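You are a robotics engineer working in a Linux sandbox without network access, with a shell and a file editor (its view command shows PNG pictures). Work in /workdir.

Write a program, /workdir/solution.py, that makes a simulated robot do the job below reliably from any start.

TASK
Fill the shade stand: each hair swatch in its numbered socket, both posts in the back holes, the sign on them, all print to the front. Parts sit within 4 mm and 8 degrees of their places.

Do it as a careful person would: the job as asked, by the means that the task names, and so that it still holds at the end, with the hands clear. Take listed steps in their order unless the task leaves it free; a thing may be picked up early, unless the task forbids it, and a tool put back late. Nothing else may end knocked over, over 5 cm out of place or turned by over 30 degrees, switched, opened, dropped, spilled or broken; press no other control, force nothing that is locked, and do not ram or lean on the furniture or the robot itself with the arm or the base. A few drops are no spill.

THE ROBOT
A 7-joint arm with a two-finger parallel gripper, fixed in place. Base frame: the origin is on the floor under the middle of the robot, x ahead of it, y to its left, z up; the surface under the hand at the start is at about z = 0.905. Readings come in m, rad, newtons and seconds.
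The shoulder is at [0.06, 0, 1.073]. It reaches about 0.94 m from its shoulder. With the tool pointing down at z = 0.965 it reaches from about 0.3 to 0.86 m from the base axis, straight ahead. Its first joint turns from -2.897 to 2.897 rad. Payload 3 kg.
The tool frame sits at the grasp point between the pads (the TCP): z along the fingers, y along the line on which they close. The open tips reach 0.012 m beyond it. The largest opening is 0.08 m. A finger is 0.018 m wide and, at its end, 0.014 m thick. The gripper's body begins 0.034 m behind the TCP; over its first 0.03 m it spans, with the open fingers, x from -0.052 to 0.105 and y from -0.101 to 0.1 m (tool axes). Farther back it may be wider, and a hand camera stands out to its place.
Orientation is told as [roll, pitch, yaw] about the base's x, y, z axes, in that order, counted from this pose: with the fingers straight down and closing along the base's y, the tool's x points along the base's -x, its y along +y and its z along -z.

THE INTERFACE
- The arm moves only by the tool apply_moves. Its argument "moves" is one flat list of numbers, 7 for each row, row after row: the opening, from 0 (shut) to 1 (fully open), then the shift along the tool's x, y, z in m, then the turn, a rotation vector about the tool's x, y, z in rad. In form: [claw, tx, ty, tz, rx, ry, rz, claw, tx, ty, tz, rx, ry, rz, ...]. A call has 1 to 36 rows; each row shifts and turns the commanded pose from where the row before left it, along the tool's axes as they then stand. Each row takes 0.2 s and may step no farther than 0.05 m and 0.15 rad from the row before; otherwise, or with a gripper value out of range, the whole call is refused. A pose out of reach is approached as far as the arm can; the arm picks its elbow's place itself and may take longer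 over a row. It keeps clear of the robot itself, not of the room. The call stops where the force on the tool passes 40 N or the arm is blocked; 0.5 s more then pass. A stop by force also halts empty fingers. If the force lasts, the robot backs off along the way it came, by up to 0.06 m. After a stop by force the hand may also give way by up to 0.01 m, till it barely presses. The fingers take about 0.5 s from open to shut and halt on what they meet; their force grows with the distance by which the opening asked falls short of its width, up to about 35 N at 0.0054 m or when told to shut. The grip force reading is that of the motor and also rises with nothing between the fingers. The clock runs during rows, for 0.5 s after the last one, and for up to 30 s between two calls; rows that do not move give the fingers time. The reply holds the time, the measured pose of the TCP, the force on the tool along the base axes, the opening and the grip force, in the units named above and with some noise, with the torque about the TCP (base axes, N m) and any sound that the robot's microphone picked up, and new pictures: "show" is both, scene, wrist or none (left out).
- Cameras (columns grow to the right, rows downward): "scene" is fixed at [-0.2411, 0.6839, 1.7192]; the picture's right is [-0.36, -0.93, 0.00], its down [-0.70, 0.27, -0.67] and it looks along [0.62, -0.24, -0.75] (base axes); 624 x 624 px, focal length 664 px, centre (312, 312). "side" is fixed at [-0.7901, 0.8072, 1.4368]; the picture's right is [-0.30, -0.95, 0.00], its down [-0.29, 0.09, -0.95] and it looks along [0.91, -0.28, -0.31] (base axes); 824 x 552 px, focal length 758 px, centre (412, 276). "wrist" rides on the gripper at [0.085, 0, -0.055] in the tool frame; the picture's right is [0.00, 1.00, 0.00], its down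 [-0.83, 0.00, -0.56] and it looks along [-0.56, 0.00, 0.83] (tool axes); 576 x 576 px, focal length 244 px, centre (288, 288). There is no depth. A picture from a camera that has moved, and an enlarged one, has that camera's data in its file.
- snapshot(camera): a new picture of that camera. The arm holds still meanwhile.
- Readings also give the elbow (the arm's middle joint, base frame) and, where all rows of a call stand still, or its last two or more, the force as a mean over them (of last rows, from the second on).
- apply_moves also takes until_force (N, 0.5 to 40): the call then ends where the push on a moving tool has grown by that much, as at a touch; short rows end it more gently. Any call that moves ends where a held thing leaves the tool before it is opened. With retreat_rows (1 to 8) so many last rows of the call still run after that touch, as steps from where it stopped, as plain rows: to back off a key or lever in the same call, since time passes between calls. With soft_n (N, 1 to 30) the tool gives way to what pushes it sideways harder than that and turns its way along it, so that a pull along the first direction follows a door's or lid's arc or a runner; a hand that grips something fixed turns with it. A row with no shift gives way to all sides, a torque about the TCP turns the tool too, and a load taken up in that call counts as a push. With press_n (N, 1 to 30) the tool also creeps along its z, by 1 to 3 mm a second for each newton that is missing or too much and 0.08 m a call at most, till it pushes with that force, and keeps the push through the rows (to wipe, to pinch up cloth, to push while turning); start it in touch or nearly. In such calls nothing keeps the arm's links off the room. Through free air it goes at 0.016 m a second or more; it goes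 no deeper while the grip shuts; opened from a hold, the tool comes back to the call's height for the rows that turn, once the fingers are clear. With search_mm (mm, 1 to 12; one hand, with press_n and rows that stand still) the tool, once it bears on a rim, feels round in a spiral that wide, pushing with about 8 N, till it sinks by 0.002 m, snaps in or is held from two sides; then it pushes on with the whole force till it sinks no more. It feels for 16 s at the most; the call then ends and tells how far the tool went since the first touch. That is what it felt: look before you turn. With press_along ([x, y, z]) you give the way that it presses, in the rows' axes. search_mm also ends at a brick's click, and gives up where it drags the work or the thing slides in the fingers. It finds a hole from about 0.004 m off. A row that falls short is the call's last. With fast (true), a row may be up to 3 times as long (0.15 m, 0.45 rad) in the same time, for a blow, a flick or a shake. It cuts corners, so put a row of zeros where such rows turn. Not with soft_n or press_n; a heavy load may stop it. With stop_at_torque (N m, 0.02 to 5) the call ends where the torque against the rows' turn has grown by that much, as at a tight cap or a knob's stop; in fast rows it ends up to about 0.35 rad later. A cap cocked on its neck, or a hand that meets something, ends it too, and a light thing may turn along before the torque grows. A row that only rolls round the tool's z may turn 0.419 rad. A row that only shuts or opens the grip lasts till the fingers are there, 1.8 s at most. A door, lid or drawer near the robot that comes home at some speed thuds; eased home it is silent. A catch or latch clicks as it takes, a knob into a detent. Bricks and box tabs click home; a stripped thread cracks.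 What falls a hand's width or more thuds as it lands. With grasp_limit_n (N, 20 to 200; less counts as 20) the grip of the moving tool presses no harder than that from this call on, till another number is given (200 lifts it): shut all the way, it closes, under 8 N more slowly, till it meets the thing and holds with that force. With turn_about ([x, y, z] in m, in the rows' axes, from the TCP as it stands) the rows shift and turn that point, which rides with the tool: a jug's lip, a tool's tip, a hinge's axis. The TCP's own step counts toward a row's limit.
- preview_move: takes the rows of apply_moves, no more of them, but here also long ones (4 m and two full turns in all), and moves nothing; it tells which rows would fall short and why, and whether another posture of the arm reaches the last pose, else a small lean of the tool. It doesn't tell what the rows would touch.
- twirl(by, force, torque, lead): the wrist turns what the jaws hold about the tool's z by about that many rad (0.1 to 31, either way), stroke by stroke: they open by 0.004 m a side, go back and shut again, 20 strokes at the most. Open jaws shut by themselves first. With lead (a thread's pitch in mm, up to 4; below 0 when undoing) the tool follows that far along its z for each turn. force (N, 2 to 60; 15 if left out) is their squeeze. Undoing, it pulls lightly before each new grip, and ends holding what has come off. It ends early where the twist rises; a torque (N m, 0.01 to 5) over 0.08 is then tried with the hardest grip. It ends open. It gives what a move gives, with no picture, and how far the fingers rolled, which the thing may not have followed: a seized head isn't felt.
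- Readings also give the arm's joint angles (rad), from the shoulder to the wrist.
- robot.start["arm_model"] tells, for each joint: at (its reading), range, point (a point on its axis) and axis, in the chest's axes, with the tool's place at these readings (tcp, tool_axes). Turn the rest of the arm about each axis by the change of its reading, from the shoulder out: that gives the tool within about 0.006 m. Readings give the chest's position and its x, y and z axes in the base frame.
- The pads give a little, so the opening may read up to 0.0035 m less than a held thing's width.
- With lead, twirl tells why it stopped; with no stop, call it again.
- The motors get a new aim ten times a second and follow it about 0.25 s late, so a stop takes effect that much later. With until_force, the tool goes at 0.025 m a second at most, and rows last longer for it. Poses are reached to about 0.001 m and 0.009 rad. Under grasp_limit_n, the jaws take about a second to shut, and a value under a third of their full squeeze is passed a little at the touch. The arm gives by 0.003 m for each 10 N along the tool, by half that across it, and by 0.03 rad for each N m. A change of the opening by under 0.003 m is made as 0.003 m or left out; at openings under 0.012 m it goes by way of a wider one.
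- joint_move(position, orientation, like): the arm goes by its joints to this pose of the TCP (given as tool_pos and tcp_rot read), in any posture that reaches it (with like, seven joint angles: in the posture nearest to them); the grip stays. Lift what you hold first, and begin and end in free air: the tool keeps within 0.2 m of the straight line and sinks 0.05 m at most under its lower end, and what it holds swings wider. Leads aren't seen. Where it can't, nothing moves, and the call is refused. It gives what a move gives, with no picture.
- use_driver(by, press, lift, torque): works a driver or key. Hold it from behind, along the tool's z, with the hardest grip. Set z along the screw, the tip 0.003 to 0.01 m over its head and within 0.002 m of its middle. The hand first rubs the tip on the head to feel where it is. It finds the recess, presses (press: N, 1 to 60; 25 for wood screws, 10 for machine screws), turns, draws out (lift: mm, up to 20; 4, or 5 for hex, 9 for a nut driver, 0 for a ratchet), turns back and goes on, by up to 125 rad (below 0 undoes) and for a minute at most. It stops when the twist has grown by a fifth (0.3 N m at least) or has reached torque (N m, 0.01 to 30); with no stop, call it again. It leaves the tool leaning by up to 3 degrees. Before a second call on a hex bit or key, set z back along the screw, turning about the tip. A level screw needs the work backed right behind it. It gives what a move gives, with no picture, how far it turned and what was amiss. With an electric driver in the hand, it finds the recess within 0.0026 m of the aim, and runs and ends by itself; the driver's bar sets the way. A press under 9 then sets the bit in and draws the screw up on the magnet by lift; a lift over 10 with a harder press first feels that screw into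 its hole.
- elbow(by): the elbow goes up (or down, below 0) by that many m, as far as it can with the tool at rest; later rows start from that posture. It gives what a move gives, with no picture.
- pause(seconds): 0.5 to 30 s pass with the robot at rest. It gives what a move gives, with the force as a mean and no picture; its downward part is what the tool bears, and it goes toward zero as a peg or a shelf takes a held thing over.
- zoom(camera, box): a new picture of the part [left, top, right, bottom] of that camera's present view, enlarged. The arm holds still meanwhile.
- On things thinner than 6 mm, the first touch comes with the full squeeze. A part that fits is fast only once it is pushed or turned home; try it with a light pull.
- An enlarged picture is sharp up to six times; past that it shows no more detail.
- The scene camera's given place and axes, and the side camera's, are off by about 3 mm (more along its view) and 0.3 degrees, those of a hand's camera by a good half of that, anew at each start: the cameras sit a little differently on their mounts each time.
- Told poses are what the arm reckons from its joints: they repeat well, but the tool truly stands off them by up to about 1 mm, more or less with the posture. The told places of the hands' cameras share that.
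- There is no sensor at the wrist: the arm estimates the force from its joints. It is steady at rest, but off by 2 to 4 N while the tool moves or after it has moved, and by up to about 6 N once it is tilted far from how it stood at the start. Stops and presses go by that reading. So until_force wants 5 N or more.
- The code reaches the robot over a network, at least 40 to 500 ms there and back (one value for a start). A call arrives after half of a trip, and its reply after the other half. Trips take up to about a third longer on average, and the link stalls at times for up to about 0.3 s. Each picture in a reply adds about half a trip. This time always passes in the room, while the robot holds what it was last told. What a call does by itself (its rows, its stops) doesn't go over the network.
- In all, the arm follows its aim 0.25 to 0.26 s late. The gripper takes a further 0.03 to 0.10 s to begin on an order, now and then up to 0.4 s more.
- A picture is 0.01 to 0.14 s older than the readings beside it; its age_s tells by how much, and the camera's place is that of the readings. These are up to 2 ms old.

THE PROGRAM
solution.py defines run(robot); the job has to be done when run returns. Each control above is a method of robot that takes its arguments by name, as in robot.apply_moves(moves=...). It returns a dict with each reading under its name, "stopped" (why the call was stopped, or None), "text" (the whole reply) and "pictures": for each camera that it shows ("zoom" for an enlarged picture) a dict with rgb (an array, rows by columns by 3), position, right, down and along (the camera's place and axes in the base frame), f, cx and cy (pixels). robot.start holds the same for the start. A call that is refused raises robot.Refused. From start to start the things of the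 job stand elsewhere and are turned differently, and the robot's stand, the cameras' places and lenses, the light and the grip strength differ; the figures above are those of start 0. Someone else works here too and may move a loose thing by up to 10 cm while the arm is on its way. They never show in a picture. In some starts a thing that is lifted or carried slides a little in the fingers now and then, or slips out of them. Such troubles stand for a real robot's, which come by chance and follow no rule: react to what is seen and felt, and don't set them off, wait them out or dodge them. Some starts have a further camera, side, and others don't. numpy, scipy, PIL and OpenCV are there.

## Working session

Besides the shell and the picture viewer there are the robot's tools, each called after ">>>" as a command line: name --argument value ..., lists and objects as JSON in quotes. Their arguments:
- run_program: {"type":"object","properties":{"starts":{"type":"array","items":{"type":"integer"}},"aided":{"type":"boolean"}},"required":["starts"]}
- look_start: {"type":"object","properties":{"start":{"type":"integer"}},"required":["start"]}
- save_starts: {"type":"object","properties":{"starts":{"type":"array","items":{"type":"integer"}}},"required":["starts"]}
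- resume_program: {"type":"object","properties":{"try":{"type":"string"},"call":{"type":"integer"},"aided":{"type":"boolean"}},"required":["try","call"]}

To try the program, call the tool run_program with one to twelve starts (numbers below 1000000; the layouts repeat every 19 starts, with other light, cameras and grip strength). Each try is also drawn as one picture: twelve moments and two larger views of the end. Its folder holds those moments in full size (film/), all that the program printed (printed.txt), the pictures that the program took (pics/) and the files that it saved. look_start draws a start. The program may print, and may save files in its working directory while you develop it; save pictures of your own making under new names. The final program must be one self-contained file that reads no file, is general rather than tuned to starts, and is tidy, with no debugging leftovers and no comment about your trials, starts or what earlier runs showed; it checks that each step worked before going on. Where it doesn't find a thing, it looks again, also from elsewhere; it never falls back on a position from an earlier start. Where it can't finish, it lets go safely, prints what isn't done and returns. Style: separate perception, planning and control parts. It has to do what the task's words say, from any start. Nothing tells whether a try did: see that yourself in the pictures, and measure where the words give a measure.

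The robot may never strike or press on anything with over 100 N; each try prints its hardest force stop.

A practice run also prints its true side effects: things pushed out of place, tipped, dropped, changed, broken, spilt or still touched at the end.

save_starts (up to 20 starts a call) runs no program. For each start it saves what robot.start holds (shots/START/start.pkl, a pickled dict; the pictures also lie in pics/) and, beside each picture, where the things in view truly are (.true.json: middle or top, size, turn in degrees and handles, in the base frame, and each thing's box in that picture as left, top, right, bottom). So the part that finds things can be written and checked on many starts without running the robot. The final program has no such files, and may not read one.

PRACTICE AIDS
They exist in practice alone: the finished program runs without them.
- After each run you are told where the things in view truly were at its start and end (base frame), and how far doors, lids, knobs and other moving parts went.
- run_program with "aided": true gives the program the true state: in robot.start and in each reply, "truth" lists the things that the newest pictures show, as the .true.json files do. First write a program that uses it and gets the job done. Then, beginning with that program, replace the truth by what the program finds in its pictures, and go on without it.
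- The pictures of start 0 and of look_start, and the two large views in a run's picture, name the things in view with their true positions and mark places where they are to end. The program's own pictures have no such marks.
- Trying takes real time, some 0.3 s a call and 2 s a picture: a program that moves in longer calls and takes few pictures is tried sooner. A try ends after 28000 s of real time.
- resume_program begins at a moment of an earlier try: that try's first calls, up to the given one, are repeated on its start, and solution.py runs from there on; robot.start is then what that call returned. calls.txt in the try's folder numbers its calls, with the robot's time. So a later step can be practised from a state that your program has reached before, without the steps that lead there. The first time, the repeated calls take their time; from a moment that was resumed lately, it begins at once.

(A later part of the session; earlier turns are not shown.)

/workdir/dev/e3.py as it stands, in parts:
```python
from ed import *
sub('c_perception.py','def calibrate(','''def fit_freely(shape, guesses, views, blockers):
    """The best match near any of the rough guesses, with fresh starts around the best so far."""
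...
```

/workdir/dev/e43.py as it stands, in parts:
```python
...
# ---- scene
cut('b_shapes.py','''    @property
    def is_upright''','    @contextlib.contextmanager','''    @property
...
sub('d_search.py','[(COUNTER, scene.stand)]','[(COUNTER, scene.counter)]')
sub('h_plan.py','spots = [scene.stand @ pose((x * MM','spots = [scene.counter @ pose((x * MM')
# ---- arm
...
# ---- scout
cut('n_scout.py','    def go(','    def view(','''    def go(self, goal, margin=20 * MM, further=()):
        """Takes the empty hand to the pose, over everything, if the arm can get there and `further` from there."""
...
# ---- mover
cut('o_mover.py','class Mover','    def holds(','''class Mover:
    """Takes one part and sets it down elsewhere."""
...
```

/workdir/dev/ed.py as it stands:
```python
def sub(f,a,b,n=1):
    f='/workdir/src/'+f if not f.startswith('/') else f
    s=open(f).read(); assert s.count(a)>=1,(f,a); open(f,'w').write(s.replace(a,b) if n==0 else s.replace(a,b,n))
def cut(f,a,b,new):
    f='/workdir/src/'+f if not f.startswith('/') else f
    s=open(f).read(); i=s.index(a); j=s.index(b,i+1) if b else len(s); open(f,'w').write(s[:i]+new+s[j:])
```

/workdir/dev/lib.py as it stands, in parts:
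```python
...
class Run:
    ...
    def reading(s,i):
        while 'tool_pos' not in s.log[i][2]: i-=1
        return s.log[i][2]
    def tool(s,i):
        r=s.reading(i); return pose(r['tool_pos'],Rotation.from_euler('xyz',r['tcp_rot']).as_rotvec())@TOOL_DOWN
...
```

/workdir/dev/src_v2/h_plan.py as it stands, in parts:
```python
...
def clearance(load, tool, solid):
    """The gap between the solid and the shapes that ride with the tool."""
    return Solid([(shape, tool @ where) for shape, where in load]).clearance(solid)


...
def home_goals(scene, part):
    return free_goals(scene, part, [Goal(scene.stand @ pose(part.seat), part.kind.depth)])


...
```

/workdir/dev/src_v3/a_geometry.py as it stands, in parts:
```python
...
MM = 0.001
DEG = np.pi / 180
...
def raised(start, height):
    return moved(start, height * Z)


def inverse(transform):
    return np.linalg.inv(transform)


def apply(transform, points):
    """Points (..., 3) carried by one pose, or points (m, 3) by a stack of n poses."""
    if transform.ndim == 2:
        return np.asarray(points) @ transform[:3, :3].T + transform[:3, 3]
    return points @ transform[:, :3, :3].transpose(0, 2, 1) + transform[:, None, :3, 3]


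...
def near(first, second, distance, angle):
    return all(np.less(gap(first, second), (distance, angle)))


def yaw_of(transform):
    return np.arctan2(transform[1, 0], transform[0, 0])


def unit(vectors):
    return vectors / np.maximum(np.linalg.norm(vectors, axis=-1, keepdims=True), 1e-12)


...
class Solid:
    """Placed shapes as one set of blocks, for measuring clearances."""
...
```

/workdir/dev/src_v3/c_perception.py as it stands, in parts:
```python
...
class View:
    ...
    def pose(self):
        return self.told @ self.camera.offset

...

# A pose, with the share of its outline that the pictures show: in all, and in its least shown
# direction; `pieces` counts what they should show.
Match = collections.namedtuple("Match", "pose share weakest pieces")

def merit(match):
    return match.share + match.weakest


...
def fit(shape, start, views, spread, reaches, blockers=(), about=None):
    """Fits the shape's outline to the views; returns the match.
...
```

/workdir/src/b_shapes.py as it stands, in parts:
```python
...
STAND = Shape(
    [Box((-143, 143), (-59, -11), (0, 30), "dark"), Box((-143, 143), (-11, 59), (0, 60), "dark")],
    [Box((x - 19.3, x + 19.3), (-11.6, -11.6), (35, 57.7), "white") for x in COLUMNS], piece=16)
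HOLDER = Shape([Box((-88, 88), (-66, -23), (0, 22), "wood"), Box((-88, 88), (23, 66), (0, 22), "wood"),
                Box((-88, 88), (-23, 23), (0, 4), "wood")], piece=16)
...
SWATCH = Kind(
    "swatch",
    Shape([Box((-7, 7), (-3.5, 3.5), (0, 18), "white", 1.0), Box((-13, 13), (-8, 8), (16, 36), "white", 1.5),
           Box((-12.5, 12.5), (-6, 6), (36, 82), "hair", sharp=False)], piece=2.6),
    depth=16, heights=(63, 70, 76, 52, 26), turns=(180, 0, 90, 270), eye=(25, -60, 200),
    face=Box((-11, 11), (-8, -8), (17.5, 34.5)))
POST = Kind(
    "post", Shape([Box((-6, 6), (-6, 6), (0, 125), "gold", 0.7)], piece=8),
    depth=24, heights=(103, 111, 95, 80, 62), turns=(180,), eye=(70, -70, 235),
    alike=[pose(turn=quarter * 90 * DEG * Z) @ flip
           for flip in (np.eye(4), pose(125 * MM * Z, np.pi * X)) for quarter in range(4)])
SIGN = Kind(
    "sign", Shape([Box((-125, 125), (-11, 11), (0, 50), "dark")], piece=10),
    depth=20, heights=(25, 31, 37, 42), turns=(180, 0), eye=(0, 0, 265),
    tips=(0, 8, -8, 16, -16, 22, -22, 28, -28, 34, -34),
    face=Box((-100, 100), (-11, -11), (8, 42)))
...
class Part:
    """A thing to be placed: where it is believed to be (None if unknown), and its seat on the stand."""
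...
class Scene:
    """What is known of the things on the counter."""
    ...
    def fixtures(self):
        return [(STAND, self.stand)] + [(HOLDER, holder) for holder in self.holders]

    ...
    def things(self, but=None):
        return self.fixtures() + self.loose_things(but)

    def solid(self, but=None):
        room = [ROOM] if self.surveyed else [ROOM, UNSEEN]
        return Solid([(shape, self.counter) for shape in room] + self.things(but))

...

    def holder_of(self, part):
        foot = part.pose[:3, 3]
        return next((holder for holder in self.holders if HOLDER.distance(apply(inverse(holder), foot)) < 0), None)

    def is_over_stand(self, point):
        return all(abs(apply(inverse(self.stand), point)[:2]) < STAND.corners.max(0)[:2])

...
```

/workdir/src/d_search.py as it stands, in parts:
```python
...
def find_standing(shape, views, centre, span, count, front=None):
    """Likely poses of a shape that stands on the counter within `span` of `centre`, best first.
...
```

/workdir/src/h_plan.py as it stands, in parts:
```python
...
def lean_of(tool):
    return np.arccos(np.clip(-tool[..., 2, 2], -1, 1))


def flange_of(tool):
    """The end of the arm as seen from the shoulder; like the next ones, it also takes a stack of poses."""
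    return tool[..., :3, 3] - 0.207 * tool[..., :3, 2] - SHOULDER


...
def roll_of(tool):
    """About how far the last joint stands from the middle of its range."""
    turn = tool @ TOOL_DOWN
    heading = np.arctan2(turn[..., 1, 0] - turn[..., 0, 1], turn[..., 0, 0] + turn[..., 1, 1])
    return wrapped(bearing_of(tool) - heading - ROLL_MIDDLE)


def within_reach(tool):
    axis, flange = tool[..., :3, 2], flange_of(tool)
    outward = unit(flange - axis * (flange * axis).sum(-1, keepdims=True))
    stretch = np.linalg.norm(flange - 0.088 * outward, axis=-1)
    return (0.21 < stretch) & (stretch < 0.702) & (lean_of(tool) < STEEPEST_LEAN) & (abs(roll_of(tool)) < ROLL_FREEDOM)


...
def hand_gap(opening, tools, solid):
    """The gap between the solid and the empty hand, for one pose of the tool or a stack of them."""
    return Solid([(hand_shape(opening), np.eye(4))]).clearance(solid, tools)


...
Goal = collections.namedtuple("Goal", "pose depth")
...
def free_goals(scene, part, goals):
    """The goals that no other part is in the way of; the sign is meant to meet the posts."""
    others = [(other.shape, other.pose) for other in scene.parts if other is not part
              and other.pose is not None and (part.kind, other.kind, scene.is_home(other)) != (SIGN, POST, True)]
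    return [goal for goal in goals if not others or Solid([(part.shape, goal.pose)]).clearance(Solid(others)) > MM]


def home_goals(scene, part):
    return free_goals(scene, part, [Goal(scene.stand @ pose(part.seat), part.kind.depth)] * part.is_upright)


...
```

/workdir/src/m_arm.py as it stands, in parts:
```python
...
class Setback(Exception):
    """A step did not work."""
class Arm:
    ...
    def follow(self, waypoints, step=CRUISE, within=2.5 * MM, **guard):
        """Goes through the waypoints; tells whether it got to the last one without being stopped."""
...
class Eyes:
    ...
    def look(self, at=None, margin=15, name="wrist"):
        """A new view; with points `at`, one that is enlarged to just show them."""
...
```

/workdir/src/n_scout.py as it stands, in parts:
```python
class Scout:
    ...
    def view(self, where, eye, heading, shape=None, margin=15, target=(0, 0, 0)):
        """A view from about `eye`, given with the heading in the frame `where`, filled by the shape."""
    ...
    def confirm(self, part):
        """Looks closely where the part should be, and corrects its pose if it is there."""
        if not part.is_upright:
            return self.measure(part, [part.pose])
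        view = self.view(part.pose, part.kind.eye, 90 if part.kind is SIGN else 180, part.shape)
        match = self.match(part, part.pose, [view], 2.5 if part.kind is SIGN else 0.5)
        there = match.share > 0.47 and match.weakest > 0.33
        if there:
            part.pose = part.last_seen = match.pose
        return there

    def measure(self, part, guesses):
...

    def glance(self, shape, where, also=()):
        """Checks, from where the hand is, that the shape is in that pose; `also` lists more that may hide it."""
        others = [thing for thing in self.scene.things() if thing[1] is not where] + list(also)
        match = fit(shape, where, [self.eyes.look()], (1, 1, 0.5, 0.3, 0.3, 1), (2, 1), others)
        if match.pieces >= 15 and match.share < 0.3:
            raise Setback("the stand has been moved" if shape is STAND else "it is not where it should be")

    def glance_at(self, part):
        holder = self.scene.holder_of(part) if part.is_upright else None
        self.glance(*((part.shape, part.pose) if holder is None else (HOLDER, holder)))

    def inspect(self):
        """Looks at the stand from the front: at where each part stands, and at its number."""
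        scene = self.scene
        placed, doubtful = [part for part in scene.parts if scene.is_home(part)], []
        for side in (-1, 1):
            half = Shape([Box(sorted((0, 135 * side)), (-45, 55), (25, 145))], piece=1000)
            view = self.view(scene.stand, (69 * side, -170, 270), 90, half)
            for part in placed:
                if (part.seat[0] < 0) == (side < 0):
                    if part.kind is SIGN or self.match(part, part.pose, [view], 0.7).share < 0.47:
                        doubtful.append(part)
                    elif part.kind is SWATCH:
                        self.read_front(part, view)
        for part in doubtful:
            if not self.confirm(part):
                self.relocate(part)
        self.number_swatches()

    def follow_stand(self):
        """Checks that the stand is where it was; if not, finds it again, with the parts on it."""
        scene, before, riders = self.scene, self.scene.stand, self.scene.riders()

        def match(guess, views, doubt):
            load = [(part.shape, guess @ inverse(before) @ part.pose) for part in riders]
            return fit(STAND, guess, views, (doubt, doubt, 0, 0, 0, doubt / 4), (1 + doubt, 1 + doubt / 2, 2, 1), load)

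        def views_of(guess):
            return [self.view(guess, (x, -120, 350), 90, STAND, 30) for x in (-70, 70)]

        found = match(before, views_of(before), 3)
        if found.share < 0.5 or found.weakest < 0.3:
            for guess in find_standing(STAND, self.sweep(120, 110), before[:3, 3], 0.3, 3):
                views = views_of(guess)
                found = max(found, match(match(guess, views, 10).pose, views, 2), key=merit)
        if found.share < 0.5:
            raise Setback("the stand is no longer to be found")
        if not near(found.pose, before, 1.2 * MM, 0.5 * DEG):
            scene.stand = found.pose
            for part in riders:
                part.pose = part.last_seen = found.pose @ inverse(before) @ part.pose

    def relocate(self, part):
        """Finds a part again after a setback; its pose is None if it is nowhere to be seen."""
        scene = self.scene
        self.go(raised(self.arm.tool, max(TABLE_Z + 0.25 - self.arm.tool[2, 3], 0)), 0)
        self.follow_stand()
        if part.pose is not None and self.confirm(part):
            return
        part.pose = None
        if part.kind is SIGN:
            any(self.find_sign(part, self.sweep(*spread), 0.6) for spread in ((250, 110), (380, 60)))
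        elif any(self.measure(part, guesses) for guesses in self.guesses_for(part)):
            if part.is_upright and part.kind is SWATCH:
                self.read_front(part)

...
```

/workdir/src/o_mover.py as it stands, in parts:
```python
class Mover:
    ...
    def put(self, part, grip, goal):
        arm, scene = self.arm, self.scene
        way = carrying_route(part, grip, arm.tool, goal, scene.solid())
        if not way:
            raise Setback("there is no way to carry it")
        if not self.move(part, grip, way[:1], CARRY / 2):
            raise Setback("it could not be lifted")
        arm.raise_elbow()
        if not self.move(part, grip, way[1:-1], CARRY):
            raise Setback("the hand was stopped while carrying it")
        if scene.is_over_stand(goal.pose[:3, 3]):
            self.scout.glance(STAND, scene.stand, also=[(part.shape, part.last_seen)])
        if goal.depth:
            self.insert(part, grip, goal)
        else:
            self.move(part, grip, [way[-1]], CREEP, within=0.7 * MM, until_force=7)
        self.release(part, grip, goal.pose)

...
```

```bash
cd /workdir/dev; cat > e44.py <<'EOF'
from ed import *
sub('h_plan.py','''    return free_goals(scene, part, [Goal(scene.stand @ pose(part.seat), part.kind.depth)] * part.is_upright)''',
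'''    return free_goals(scene, part, [Goal(scene.stand @ pose(part.seat), part.kind.depth)])''')
cut('b_shapes.py','    def holder_of',None,'''    def fixture_under(self, part, where):
        """The shape and pose of the stand or holder that the part is in or on, in that pose; else None."""
        middle = apply(where, part.shape.centre)
        return next(((shape, place) for shape, place in self.fixtures()
                     if all(abs(apply(inverse(place), middle)[:2]) < shape.corners.max(0)[:2])), (None, None))


''')
cut('n_scout.py','    def follow_stand(','    def relocate(','''    def follow(self, shape, before):
        """The present pose of the stand or a holder; if it has been moved, the parts on it have gone along."""
        scene = self.scene
        riders = [part for part in scene.parts
                  if part.pose is not None and scene.fixture_under(part, part.pose)[1] is before]
        others = Solid([fixture for fixture in scene.fixtures() if fixture[1] is not before])

        def match(guess, views, doubt):
            load = [(part.shape, guess @ inverse(before) @ part.pose) for part in riders]
            return fit(shape, guess, views, (doubt, doubt, 0, 0, 0, doubt / 2), (1 + doubt, 1 + doubt / 2, 2, 1), load)

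        def views_of(guess):
            return [self.view(guess, (x, -120, 340), 90, shape, 30) for x in (-70, 70)]

        found = match(before, views_of(before), 3)
        if not found.is_good:
            views = [self.view(before, (x, -110, 370), 90, target=(x, -110, 0)) for x in (-120, 0, 120)]
            for guess in find_standing(shape, views, before[:3, 3], 0.25, 3, yaw_of(before)):
                if not found.is_good and Solid([(shape, guess)]).clearance(others) > -8 * MM:
                    views = views_of(guess)
                    found = match(match(guess, views, 10).pose, views, 2)
        if not found.is_good or near(found.pose, before, 1.5 * MM, 0.8 * DEG):
            return before
        for part in riders:
            part.pose = part.last_seen = found.pose @ inverse(before) @ part.pose
        return found.pose

''')
sub('n_scout.py','''        self.follow_stand()
''','''        scene.stand = self.follow(STAND, scene.stand)
        scene.holders = [self.follow(HOLDER, holder) for holder in scene.holders]
''')
sub('n_scout.py','''        there = match.share > 0.47 and match.weakest > 0.33
        if there:
            part.pose = part.last_seen = match.pose
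        return there
''','''        if match.is_good:
            part.pose = part.last_seen = match.pose
        return match.is_good
''')
cut('n_scout.py','    def glance(','    def inspect(','''    def glance(self, shape, where, also=()):
        """Checks, from where the hand is, that the shape is in that pose; `also` lists more that may hide it."""
        others = [thing for thing in self.scene.things() if thing[1] is not where] + list(also)
        match = fit(shape, where, [self.eyes.look()], (1, 1, 0.5, 0.3, 0.3, 1), (2, 1), others)
        if match.pieces >= 15 and match.share < 0.3:
            raise Setback("something is not where it should be")

    def glance_at(self, part):
        shape, where = self.scene.fixture_under(part, part.pose)
        self.glance(*((shape, where) if shape is HOLDER and part.is_upright else (part.shape, part.pose)))

''')
sub('o_mover.py','''        if scene.is_over_stand(goal.pose[:3, 3]):
            self.scout.glance(STAND, scene.stand, also=[(part.shape, part.last_seen)])
''','''        shape, where = scene.fixture_under(part, goal.pose)
        if shape:
            self.scout.glance(shape, where, also=[(part.shape, part.last_seen)])
''')
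cut('c_perception.py','# A pose, with the share','def merit','''class Match(collections.namedtuple("Match", "pose share weakest pieces")):
    """A pose, with the share of its outline that the pictures show: in all, and in its least shown direction.

    `pieces` counts what they should show.
    """

    @property
    def is_good(self):
        return self.share > 0.47 and self.weakest > 0.33


''')
EOF
python e44.py; ./build.sh dev/hook.py dev/trace.py dev/drop.py; python k33.py 2>&1 | cut -c1-250 > k33_new.txt; diff <(cut -c15- k33_new.txt) <(cut -c15-250 k33_old.txt) | head -40
```

```text
2023 solution.py
1,14c1,14
< blac brow red oran crea grey purp blue gree post* gold teal post* pink post post sign(22°,10/30) True
< blac brow red oran(20°,10/11) crea grey purp blue gree post*(25°,30/13) gold(5°,30/6) teal post* pink post post sign(22°,10/30) True
< blac brow red oran crea grey purp blue gree post* gold teal post* pink post post sign(16°,10/30) True
< blac brow red oran crea grey purp blue gree post* gold teal post* pink post post sign True
< blac brow red oran(20°,10/11) crea grey purp blue gree post* gold teal post* pink post post sign(22°,12/30) True
< blac brow red oran(20°,10/11) crea grey purp blue gree post* gold teal post* pink post post sign(22°,11/30) True
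< blac brow red oran crea grey purp blue gree post* gold teal post* pink post post sign(16°,8/30) True
< blac brow red oran crea grey purp blue gree post*(20°,30/30) gold teal post* pink post post sign(22°,12/30) True
< blac brow red oran crea grey purp blue gree post* gold teal post* pink post post sign True
< blac brow red oran crea grey purp blue gree post* gold teal post* pink post post sign(17°,7/30) True
< blac brow red oran crea grey purp blue gree post*(25°,30/28) gold teal post* pink post post sign(16°,11/29) True
< blac brow red oran crea grey purp blue gree post* gold teal post* pink post post sign(22°,8/30) True
< blac brow red oran crea grey purp blue gree post* gold teal post* pink post post sign(22°,12/30) True
< blac brow red oran crea grey purp blue gree post* gold teal post* pink post post sign(16°,11/30) True
---
> lac brow red oran crea grey purp blue gree post* gold teal post* pink post post sign(22°,10/41) True
> blac brow red oran(20°,10/11) crea grey purp blue gree post*(25°,38/13) gold(5°,35/6) teal post* pink post post sign(22°,10/41) True
> lac brow red oran crea grey purp blue gree post* gold teal post* pink post post sign(16°,10/35) True
> blac brow red oran crea grey purp blue gree post* gold teal post*(15°,39/7) pink post post(15°,50/9) sign True
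> blac brow red oran(20°,10/11) crea grey purp blue gree post* gold teal post* pink post post sign(22°,12/41) True
> lac brow red oran(20°,10/11) crea grey purp blue gree post* gold teal post* pink post post(15°,50/9) sign(22°,11/41) True
> lac brow red oran crea grey purp blue gree post* gold teal post* pink post post sign(16°,8/41) True
> lac brow red oran crea grey purp blue gree post* gold teal post* pink post post sign(22°,12/41) True
> lac brow red oran crea grey purp blue gree post* gold teal post* pink post post sign True
> lac brow red oran crea grey purp blue gree post* gold teal post* pink post post sign(17°,7/35) True
> lac brow red oran crea grey purp blue gree post* gold teal post* pink post post sign(16°,11/29) True
> lac brow red oran crea grey purp blue gree post* gold teal post* pink post post sign(22°,8/35) True
> lac brow red oran crea grey purp blue gree post* gold teal post* pink post post sign(22°,12/41) True
> blac brow red oran crea grey purp blue gree post* gold teal post*(20°,36/7) pink post post(25°,50/8) sign(16°,11/35) True
```

>>> run_program --starts '[3,7]' --aided true

```text
start 3: the program ran to its end; ended at 1163 s after 695 calls; force stops 0; side effects: swatch purple on the floor; picture: runs/016_start3/film.png
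truly, at the start (base frame, m): black hair swatch middle [0.554, 0.197, 0.952], turned -40.0 degrees; brown hair swatch middle [0.152, 0.583, 0.952], turned -38.0 degrees; red hair swatch middle [0.577, 0.294, 0.952], turned -40.0 degrees; orange hair swatch middle [0.172, 0.681, 0.952], turned -38.0 degrees; gold hair swatch middle [0.082, 0.637, 0.952], turned -38.0 degrees; cream hair swatch middle [0.52, 0.225, 0.952], turned -40.0 degrees; grey hair swatch middle [0.207, 0.654, 0.952], turned -38.0 degrees; pink hair swatch middle [0.587, 0.169, 0.952], turned -40.0 degrees; purple hair swatch middle [0.186, 0.556, 0.952], turned -38.0 degrees; blue hair swatch middle [0.486, 0.253, 0.952], turned -40.0 degrees; teal hair swatch middle [0.611, 0.266, 0.952], turned -40.0 degrees; green hair swatch middle [0.117, 0.61, 0.952], turned -38.0 degrees; gold sign post middle [0.138, 0.708, 0.972], turned -38.0 degrees; gold sign post middle [0.645, 0.238, 0.972], turned -40.0 degrees; black shade sign middle [0.34, 0.359, 0.93], turned -41.0 degrees; black shade stand middle [0.409, 0.48, 0.935], turned -45.0 degrees
truly, at the end (base frame, m): black hair swatch middle [0.303, 0.537, 0.96], turned -45.0 degrees; brown hair swatch middle [0.335, 0.504, 0.96], turned -45.0 degrees; red hair swatch middle [0.368, 0.472, 0.96], turned -45.0 degrees; orange hair swatch middle [0.4, 0.439, 0.96], turned -45.0 degrees; gold hair swatch middle [0.433, 0.407, 0.96], turned -45.0 degrees; cream hair swatch middle [0.466, 0.374, 0.96], turned -44.0 degrees; grey hair swatch middle [0.207, 0.654, 0.952], turned -38.0 degrees; pink hair swatch middle [0.369, 0.537, 0.99], turned -45.0 degrees; purple hair swatch middle [-0.427, 0.041, 0.013], turned 32.0 degrees; blue hair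 swatch middle [0.434, 0.473, 0.99], turned -45.0 degrees; teal hair swatch middle [0.466, 0.441, 0.99], turned -45.0 degrees; green hair swatch middle [0.499, 0.408, 0.99], turned -45.0 degrees; gold sign post middle [0.243, 0.627, 0.972], turned -38.0 degrees; gold sign post middle [0.543, 0.323, 0.972], turned -129.0 degrees; black shade sign middle [0.34, 0.359, 0.93], turned -41.0 degrees; black shade stand middle [0.409, 0.48, 0.935], turned -45.0 degrees
truly, parts that move: first purple clip jaw turns from 0 (shut) to 28 (open) degrees: -0 at the start, -0 to -0 on the way, -0 at the end; second purple clip jaw turns from 0 (shut) to 28 (open) degrees: -0 at the start, -0 to -0 on the way, -0 at the end
k from is in reach.
Search for swatch 9: no place to look from is in reach.
left post: no place to look from is in reach; looking again.
Search for left post: no place to look from is in reach.
left post: no place to look from is in reach; looking again.
Search for left post: no place to look from is in reach.
left post: no place to look from is in reach; looking again.
Search for left post: no place to look from is in reach.
left post: no place to look from is in reach; looking again.
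Search for left post: no place to look from is in reach.
left post: no place to look from is in reach; looking again.
Search for left post: no place to look from is in reach.
left post: no place to look from is in reach; looking again.
Search for left post: no place to look from is in reach.
left post: no place to look from is in reach; looking again.
Search for left post: no place to look from is in reach.
left post: no place to look from is in reach; looking again.
Search for left post: no place to look from is in reach.
left post: no place to look from is in reach; looking again.
Search for left post: no place to look from is in reach.
right post: no place to look from is in reach; looking again.
Search for right post: no place to look from is in reach.
right post: no place to look from is in reach; looking again.
Search for right post: no place to look from is in reach.
right post: no place to look from is in reach; looking again.
Search for right post: no place to look from is in reach.
right post: no place to look from is in reach; looking again.
Search for right post: no place to look from is in reach.
right post: no place to look from is in reach; looking again.
Search for right post: no place to look from is in reach.
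right post: no place to look from is in reach; looking again.
Search for right post: no place to look from is in reach.
right post: no place to look from is in reach; looking again.
Search for right post: no place to look from is in reach.
right post: no place to look from is in reach; looking again.
Search for right post: no place to look from is in reach.
right post: no place to look from is in reach; looking again.
Search for right post: no place to look from is in reach.
Inspection: no place to look from is in reach.
Search for swatch 9: no place to look from is in reach.
Not done: swatch 7 is not in its place; swatch 9 is not in its place; left post is not in its place; right post is not in its place; sign is not in its place.
cpu 144.4 calls 697

start 7: the program ran to its end; ended at 1837 s after 1378 calls; force stops 0; side effects: none; picture: runs/016_start7/film.png
truly, at the start (base frame, m): black hair swatch middle [0.623, 0.141, 0.952], turned -37.0 degrees; brown hair swatch middle [0.247, 0.511, 0.952], turned -34.0 degrees; red hair swatch middle [0.642, 0.239, 0.952], turned -37.0 degrees; orange hair swatch middle [0.261, 0.61, 0.952], turned -34.0 degrees; gold hair swatch middle [0.174, 0.561, 0.952], turned -34.0 degrees; cream hair swatch middle [0.588, 0.167, 0.952], turned -37.0 degrees; grey hair swatch middle [0.298, 0.585, 0.952], turned -34.0 degrees; pink hair swatch middle [0.658, 0.114, 0.952], turned -37.0 degrees; purple hair swatch middle [0.283, 0.486, 0.952], turned -34.0 degrees; blue hair swatch middle [0.553, 0.194, 0.952], turned -37.0 degrees; teal hair swatch middle [0.677, 0.212, 0.952], turned -37.0 degrees; green hair swatch middle [0.211, 0.536, 0.952], turned -34.0 degrees; gold sign post middle [0.225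, 0.635, 0.972], turned -34.0 degrees; gold sign post middle [0.712, 0.186, 0.972], turned -37.0 degrees; black shade sign middle [0.368, 0.335, 0.93], turned -42.0 degrees; wooden swatch holder middle [0.254, 0.561, 0.916], turned -34.0 degrees
truly, at the end (base frame, m): black hair swatch middle [0.374, 0.466, 0.96], turned -45.0 degrees; brown hair swatch middle [0.406, 0.434, 0.96], turned -45.0 degrees; red hair swatch middle [0.439, 0.401, 0.96], turned -45.0 degrees; orange hair swatch middle [0.472, 0.369, 0.96], turned -45.0 degrees; gold hair swatch middle [0.504, 0.336, 0.96], turned -45.0 degrees; cream hair swatch middle [0.536, 0.304, 0.96], turned -45.0 degrees; grey hair swatch middle [0.407, 0.499, 0.99], turned -45.0 degrees; pink hair swatch middle [0.44, 0.467, 0.99], turned -45.0 degrees; purple hair swatch middle [0.472, 0.435, 0.99], turned -45.0 degrees; blue hair swatch middle [0.505, 0.402, 0.99], turned -45.0 degrees; teal hair swatch middle [0.537, 0.37, 0.99], turned -45.0 degrees; green hair swatch middle [0.57, 0.337, 0.99], turned -45.0 degrees; gold sign post middle [0.296, 0.682, 0.911], turned 59.0 degrees; gold sign post middle [0.584, 0.373, 1.003], turned -45.0 degrees; black shade sign middle [0.368, 0.335, 0.93], turned -42.0 degrees; wooden swatch holder middle [0.254, 0.561, 0.916], turned -34.0 degrees
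truly, parts that move: second purple clip jaw turns from 0 (shut) to 28 (open) degrees: -0 at the start, -0 to -0 on the way, -0 at the end; first purple clip jaw turns from 0 (shut) to 28 (open) degrees: -0 at the start, -0 to -0 on the way, -0 at the end
65 DROP swatch 1 [234. -81. 126.]
swatch 1: it slipped out of the fingers; looking again.
   70 120 found swatch 1 [301. -38.  20.] tilt 90 true [301. -38.  19.] 90
202 DROP swatch 6 [247. -95.  50.]
swatch 6: it slipped out of the fingers; looking again.
   207 268 found swatch 6 [ 240. -163.    8.] tilt 97 true [ 240. -162.    7.] 97
   268 swatch 6 slot 1s
   303 swatch 6 home 0s
420 DROP left post [-283.  -10.  124.]
left post: it slipped out of the fingers; looking again.
   425 473 found left post [-385.   87.    6.] tilt 90 true [-385.   87.    6.] 90
543 DROP right post [208.  -9.  61.]
right post: it slipped out of the fingers; looking again.
   548 596 found right post [135. -43.  36.] tilt 90 true [135. -43.  36.] 90
   619 swatch 1 drag [ 98. -17.   0.] 1s
   651 swatch 1 slot 0s
swatch 1: the arm cannot get at it; looking again.
   683 715 found swatch 1 [390. -51.  13.] tilt 90 true [390. -51.  13.] 90
   715 swatch 1 slot 0s
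swatch 1: the arm cannot get at it; looking again.
   747 778 found swatch 1 [391. -51.  13.] tilt 90 true [390. -51.  13.] 90
   778 swatch 1 slot 0s
   817 swatch 1 home 0s
   873 right post slot 1s
   903 right post home 0s
   929 left post drag [ 23. -33.   0.] 1s
   962 left post slot 0s
left post: the arm cannot get at it; looking again.
   975 1007 found left post [-362.   57.    6.] tilt 90 true [-363.   57.    6.] 90
   1007 left post drag [39.  7.  0.] 1s
   1039 left post slot 0s
left post: the arm cannot get at it; looking again.
   1067 1098 found left post [-323.   63.    6.] tilt 90 true [-323.   63.    6.] 90
   1098 left post slot 0s
left post: the arm cannot get at it; looking again.
   1121 1153 found left post [-323.   63.    6.] tilt 90 true [-323.   63.    6.] 90
   1153 left post slot 0s
left post: the arm cannot get at it; looking again.
   1175 1206 found left post [-323.   63.    6.] tilt 90 true [-323.   63.    6.] 90
   1206 left post slot 0s
left post: the arm cannot get at it; looking again.
   1231 1263 found left post [-323.   63.    6.] tilt 90 true [-323.   63.    6.] 90
   1263 left post slot 0s
left post: the arm cannot get at it; looking again.
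   1284 1315 found left post [-323.   63.    6.] tilt 90 true [-323.   63.    6.] 90
   1315 left post slot 0s
left post: the arm cannot get at it; looking again.
   1338 1371 found left post [-323.   63.    6.] tilt 90 true [-323.   63.    6.] 90
Not done: left post is not in its place; sign is not in its place.
cpu 216.5 calls 1380
```

```bash
cd /workdir/dev; head -20 ../runs/016_start3/printed.txt; python - <<'EOF'
from lib import *
R=Run('016_start3')
last=[i for i,l in enumerate(R.log) if l[0]=='apply_moves'][-1]
for i in range(last-12,min(last+8,len(R.log))):
    n,kw,r=R.log[i]
    if n=='preview_move': print(i,n,len(kw['moves'])//7,r['text'][:400])
    elif 'tool_pos' in r: print(i,n,r['who'][-4:],np.round(r['tool_pos'],3),np.round(r['tcp_rot'],2),np.round(r['joint angles'],2),r['stopped'])
print(len(R.log),last)
R=Run('016_start7')
for i in list(range(655,683))+list(range(1105,1121)):
    n,kw,r=R.log[i]
    if n=='preview_move': print(i,n,len(kw['moves'])//7,r['text'][:330])
    elif 'tool_pos' in r: print(i,n,r['who'][-4:],np.round(r['tool_pos'],3),np.round(r['tcp_rot'],2),np.round(r['joint angles'],2),r['stopped'])
EOF
```

```text
66 DROP swatch 1 [-115.  -35.  127.]
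swatch 1: it slipped out of the fingers; looking again.
   71 130 found swatch 1 [-162.  -48.   27.] tilt 126 true [-162.  -48.   26.] 127
212 DROP swatch 9 [-211. -104.  102.]
swatch 9: it slipped out of the fingers; looking again.
   217 328 found swatch 9 lost true [-281. -902. -892.] 90
361 DROP swatch 12 [-299. -114.  135.]
swatch 12: it slipped out of the fingers; looking again.
   366 399 found swatch 12 [-300. -116.   48.] tilt 1 true [-300. -116.   47.] 0
   399 swatch 12 home 0s
   494 swatch 1 lay 1s
   519 swatch 1 slot 0s
   626 swatch 1 home 0s
swatch 1: it is not where it was; looking again.
   629 669 found swatch 1 [-343. -120.   47.] tilt 1 true [-343. -120.   47.] 0
   669 swatch 1 home 0s
swatch 7: no place to look from is in reach; looking again.
Search for swatch 7: no place to look from is in reach.
swatch 7: no place to look from is in reach; looking again.
Search for swatch 7: no place to look from is in reach.
683 apply_moves ['move', 'follow', 'send', 'call'] [0.296 0.543 1.016] [ 0.01  0.35 -0.79] [1.08 0.14 0.01 2.07 0.44 0.86 1.6 ] None
685 apply_moves ['move', 'follow', 'send', 'call'] [0.296 0.544 1.008] [ 0.    0.34 -0.78] [1.08 0.16 0.01 2.07 0.44 0.86 1.59] None
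686 apply_moves ['move', 'follow', 'send', 'call'] [0.297 0.544 0.989] [ 0.    0.34 -0.79] [1.08 0.19 0.01 2.08 0.45 0.81 1.58] None
687 apply_moves ['move', 'follow', 'send', 'call'] [0.297 0.543 0.99 ] [ 0.    0.35 -0.79] [1.08 0.18 0.02 2.09 0.46 0.81 1.57] None
688 apply_moves ['move', 'follow', 'send', 'call'] [0.297 0.544 0.989] [ 0.01  0.35 -0.79] [1.08 0.18 0.02 2.09 0.46 0.8  1.57] None
689 apply_moves ['insert', 'press_down', 'send', 'call'] [0.297 0.544 0.989] [ 0.01  0.35 -0.79] [1.08 0.18 0.02 2.09 0.46 0.8  1.57] None
690 apply_moves ['insert', 'press_down', 'send', 'call'] [0.297 0.544 0.989] [ 0.    0.35 -0.79] [1.07 0.19 0.02 2.09 0.46 0.81 1.58] None
691 apply_moves ['back_off', 'set_opening', 'send', 'call'] [0.297 0.544 0.989] [ 0.    0.35 -0.79] [1.07 0.18 0.02 2.09 0.46 0.81 1.58] None
692 apply_moves ['back_off', 'follow', 'send', 'call'] [0.296 0.543 1.029] [ 0.    0.35 -0.79] [1.07 0.13 0.02 2.05 0.43 0.9  1.62] None
693 apply_moves ['back_off', 'follow', 'send', 'call'] [0.296 0.544 1.031] [ 0.    0.35 -0.79] [1.07 0.13 0.02 2.05 0.42 0.9  1.62] None
695 apply_moves ['withdraw', 'follow', 'send', 'call'] [0.297 0.544 1.164] [-0.    0.35 -0.78] [1.04 0.03 0.02 1.83 0.36 1.2  1.73] None
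697 695
655 apply_moves ['go', 'follow', 'send', 'call'] [0.696 0.071 1.058] [-0.    0.    0.79] [ 0.46  0.31 -0.39  1.71  0.13  1.15 -0.76] None
657 preview_move 2 every row is in reach
658 apply_moves ['go', 'follow', 'send', 'call'] [0.815 0.079 1.059] [ 0.   -0.    0.78] [ 0.28  0.79 -0.33  0.95  0.24  1.44 -0.77] None
660 preview_move 2 every row is in reach
661 apply_moves ['go', 'follow', 'send', 'call'] [0.794 0.17  1.056] [-0.    0.    0.78] [ 0.4   0.75 -0.3   1.02  0.21  1.4  -0.64] None
663 preview_move 14 would fall short: row 2, 3, 4 (row 2: the arm is stretched; short by 0.025 m and 0.454 rad; another posture of the arm reaches the last pose)
664 preview_move 13 would fall short: row 2, 3 (row 2: the arm is stretched; short by 0.016 m and 0.244 rad; another posture of the arm reaches the last pose)
665 preview_move 14 would fall short: row 2, 3, 4 (row 2: the arm is stretched; short by 0.025 m and 0.454 rad; another posture of the arm reaches the last pose)
666 preview_move 13 would fall short: row 2, 3 (row 2: the arm is stretched; short by 0.016 m and 0.244 rad; another posture of the arm reaches the last pose)
667 preview_move 12 would fall short: row 2, 3, 4 (row 2: the arm is stretched; short by 0.025 m and 0.454 rad; another posture of the arm reaches the last pose)
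668 preview_move 11 would fall short: row 2, 3 (row 2: the arm is stretched; short by 0.016 m and 0.244 rad; another posture of the arm reaches the last pose)
669 preview_move 14 would fall short: row 2, 3, 4 (row 2: the arm is stretched; short by 0.025 m and 0.454 rad; another posture of the arm reaches the last pose)
670 preview_move 13 would fall short: row 2, 3 (row 2: the arm is stretched; short by 0.016 m and 0.244 rad; another posture of the arm reaches the last pose)
671 preview_move 14 would fall short: row 2, 3, 4 (row 2: the arm is stretched; short by 0.025 m and 0.454 rad; another posture of the arm reaches the last pose)
672 preview_move 13 would fall short: row 2, 3 (row 2: the arm is stretched; short by 0.016 m and 0.244 rad; another posture of the arm reaches the last pose)
673 preview_move 14 would fall short: row 2, 3, 4 (row 2: the arm is stretched; short by 0.025 m and 0.454 rad; another posture of the arm reaches the last pose)
674 preview_move 13 would fall short: row 2, 3 (row 2: the arm is stretched; short by 0.016 m and 0.244 rad; another posture of the arm reaches the last pose)
675 preview_move 14 would fall short: row 2, 3, 4, 5 (row 2: the arm is stretched; short by 0.028 m and 0.524 rad; another posture of the arm reaches the last pose)
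676 preview_move 13 would fall short: row 2, 3, 4 (row 2: the arm is stretched; short by 0.03 m and 0.436 rad; another posture of the arm reaches the last pose)
677 preview_move 14 would fall short: row 2, 3, 4 (row 2: the arm is stretched; short by 0.023 m and 0.436 rad; another posture of the arm reaches the last pose)
678 preview_move 13 would fall short: row 2, 3 (row 2: the arm is stretched; short by 0.017 m and 0.244 rad; another posture of the arm reaches the last pose)
679 preview_move 12 would fall short: row 2, 3, 4, 5 (row 2: the arm is stretched; short by 0.028 m and 0.524 rad; another posture of the arm reaches the last pose)
680 preview_move 11 would fall short: row 2, 3, 4 (row 2: the arm is stretched; short by 0.03 m and 0.436 rad; another posture of the arm reaches the last pose)
681 preview_move 12 would fall short: row 2, 3, 4 (row 2: the arm is stretched; short by 0.023 m and 0.436 rad; another posture of the arm reaches the last pose)
682 preview_move 11 would fall short: row 2, 3 (row 2: the arm is stretched; short by 0.017 m and 0.244 rad; another posture of the arm reaches the last pose)
1105 apply_moves ['go', 'follow', 'send', 'call'] [0.391 0.664 1.044] [ 0.   -0.    0.79] [ 0.87  0.7   0.36  1.15 -0.24  1.33  0.43] None
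1107 preview_move 4 every row is in reach
1108 apply_moves ['go', 'follow', 'send', 'call'] [0.385 0.668 1.044] [ 0. -0. -0.] [ 0.96  0.69  0.24  1.14 -0.16  1.32  1.19] None
1110 preview_move 11 would fall short: row 3, 4, 5, 6, 7, 8, 9 (row 3: the arm is stretched; short by 0.026 m and 0.681 rad; another posture of the arm reaches the last pose)
1111 preview_move 10 would fall short: row 2, 3, 4, 5, 6, 7, 8 (row 2: the arm is stretched; short by 0.026 m and 0.593 rad; another posture of the arm reaches the last pose)
1112 preview_move 11 would fall short: row 3, 4, 5, 6, 7 (row 3: the arm is stretched; short by 0.024 m and 0.611 rad; another posture of the arm reaches the last pose)
1113 preview_move 10 would fall short: row 2, 3, 4, 5 (row 2: the arm is stretched; short by 0.021 m and 0.454 rad; another posture of the arm reaches the last pose)
1114 preview_move 11 would fall short: row 3, 4, 5, 6, 7, 8, 9 (row 3: the arm is stretched; short by 0.029 m and 0.611 rad; another posture of the arm reaches the last pose)
1115 preview_move 10 would fall short: row 2, 3, 4, 5 (row 2: the arm is stretched; short by 0.024 m and 0.454 rad; another posture of the arm reaches the last pose)
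1116 preview_move 11 would fall short: row 3, 4, 5, 6, 7, 8, 9 (row 3: the arm is stretched; short by 0.022 m and 0.681 rad; another posture of the arm reaches the last pose)
1117 preview_move 10 would fall short: row 2, 3, 4, 5, 6, 7, 8 (row 2: the arm is stretched; short by 0.022 m and 0.559 rad; another posture of the arm reaches the last pose)
1118 preview_move 10 would fall short: row 2, 3, 4, 5, 6, 7, 8 (row 2: the arm is stretched; short by 0.03 m and 0.611 rad; another posture of the arm reaches the last pose)
1119 preview_move 11 would fall short: row 3, 4, 5, 6, 7, 8, 9 (row 3: the arm is stretched; short by 0.027 m and 0.611 rad; another posture of the arm reaches the last pose)
1120 preview_move 10 would fall short: row 2, 3, 4, 5, 6, 7 (row 2: the arm is stretched; short by 0.023 m and 0.454 rad; another posture of the arm reaches the last pose)
```

```bash
cd /workdir/dev; cat > c15.py <<'EOF'
from lib import *
KINDS={'swatch':SWATCH,'post':POST,'sign':SIGN}
def scene_at(R,i):
    for j in range(i,0,-1):
        for n in R.log[j][2]['notes'][::-1]:
            if n[0]=='scene':
                c=n[2]; sc=Scene(); sc.stand=c['stand']; sc.counter=c['counter']; sc.holders=c['holders']; sc.surveyed=True
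                for nm,k,p,s,t in c['parts']:
                    q=Part(KINDS[k],p); q.name=nm; q.seat=s; q.tries=t; sc.parts.append(q)
                return sc
def rows_path(R,i):
    T=R.tool(i); out=[T]
    for r in np.array(R.log[i][1]['moves']).reshape(-1,7): T=T@pose(r[1:4],r[4:7]); out.append(T)
    return np.array(out)
def stretch(tool):
    axis, flange = tool[..., :3, 2], flange_of(tool)
    outward = unit(flange - axis * (flange * axis).sum(-1, keepdims=True))
    return np.linalg.norm(flange - 0.088 * outward, axis=-1)
if __name__=='__main__':
    R=Run('016_start3'); sc=scene_at(R,695); T=R.tool(693); solid=sc.solid(); w=R.reading(693)['width']
    print(w,[round(float(hand_gap(w,raised(T,h*MM),solid))/MM,1) for h in range(0,200,10)],within_reach(T),roll_of(T)/DEG)
    print([(p.name,round(float(hand_gap(w,raised(T,np.arange(0,200,10)[:,None]*MM*np.ones((1,1)))if 0 else np.array([raised(T,h*MM) for h in range(0,200,10)]),Solid([(p.shape,p.pose)])).min())/MM)) for p in sc.parts if p.pose is not None])
    R=Run('016_start7')
    print(R.log[0][2]['arm_model'])
    for i in (663,664,1110,1111):
        P=rows_path(R,i); print(i,'stretch',stretch(P),'\n  lean',(lean_of(P)/DEG).round(),'\n  roll',(roll_of(P)/DEG).round(), '\n  axis angle to flange',(np.arccos((unit(flange_of(P))*P[:,:3,2]).sum(1))/DEG).round())
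EOF
python c15.py
```

```text
0.0364 [17.2, 27.2, 30.0, 30.0, 30.0, 30.0, 30.0, 30.0, 30.0, 30.0, 30.0, 30.0, 30.0, 30.0, 30.0, 30.0, 30.0, 30.0, 30.0, 30.0] False 150.3019040349792
[('swatch 1', 17), ('swatch 2', 30), ('swatch 3', 30), ('swatch 4', 30), ('swatch 5', 30), ('swatch 6', 30), ('swatch 7', 30), ('swatch 8', 27), ('swatch 10', 30), ('swatch 11', 30), ('swatch 12', 30), ('left post', 30), ('right post', 30), ('sign', 30)]
{'at': [1.08001, -0.35238, 0.03822, 1.9436, 0.01326, 1.54985, 1.11561], 'range': [[-2.86234, 2.86234], [-1.72788, 1.72788], [-2.86234, 2.86234], [0.10472, 3.03687], [-2.86234, 2.86234], [-0.57596, 3.12414], [-3.64774, 2.07694]], 'point': [[0.06, 0.0, 0.0], [0.06, 0.0, 0.0], [0.0086, -0.0962, 0.2966], [0.0423, -0.0265, 0.325], [0.2108, 0.3204, 0.3996], [0.2108, 0.3204, 0.3996], [0.2495, 0.3994, 0.2926]], 'axis': [[0.0, 0.0, 1.0], [-0.8819, 0.4714, 0.0], [-0.1627, -0.3044, 0.9385], [-0.8982, 0.4393, -0.0132], [0.4395, 0.898, -0.0207], [-0.8982, 0.4396, 0.0001], [0.0, 0.0002, -1.0]], 'slides': [False, False, False, False, False, False, False], 'tcp': [0.2495, 0.3995, 0.1926], 'tool_axes': [[-1.0, -0.0001, 0.0], [-0.0001, 1.0, 0.0002], [0.0, 0.0002, -1.0]]}
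663 stretch [0.692 0.719 0.739 0.727 0.688 0.674 0.672 0.683 0.685 0.648 0.582 0.583 0.615 0.664 0.654] 
  lean [ 0. 12. 23. 34. 46. 46. 46. 46. 33. 17.  0. 17. 32. 45. 45.] 
  roll [ 13.  37.  60.  79.  99.  99.  99.  99.  68.  40.  11. -25. -61. -96. -96.] 
  axis angle to flange [104. 115. 124. 126. 122. 117. 114. 120. 123. 117. 105. 107. 117. 130. 127.]
664 stretch [0.692 0.713 0.728 0.714 0.674 0.672 0.683 0.685 0.648 0.582 0.583 0.615 0.664 0.654] 
  lean [ 0. 12. 23. 34. 46. 46. 46. 33. 17.  0. 17. 32. 45. 45.] 
  roll [ 13.  37.  60.  79.  99.  99.  99.  68.  40.  11. -25. -61. -96. -96.] 
  axis angle to flange [104. 114. 121. 122. 117. 114. 120. 123. 117. 105. 107. 117. 130. 127.]
1110 stretch [0.679 0.681 0.722 0.758 0.751 0.696 0.684 0.682 0.696 0.627 0.545 0.536] 
  lean [ 0.  0. 12. 23. 34. 45. 45. 45. 45.  0. 45. 45.] 
  roll [109. 109.  74.  39.  10. -22. -22. -22. -22. -30. -39. -39.] 
  axis angle to flange [103. 104. 115. 124. 124. 112. 107. 105. 112. 105.  94.  90.]
1111 stretch [0.679 0.715 0.748 0.74  0.686 0.684 0.682 0.696 0.627 0.545 0.536] 
  lean [ 0. 12. 23. 34. 45. 45. 45. 45.  0. 45. 45.] 
  roll [109.  74.  39.  10. -22. -22. -22. -22. -30. -39. -39.] 
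  axis angle to flange [103. 113. 122. 121. 109. 107. 105. 112. 105.  94.  90.]
```

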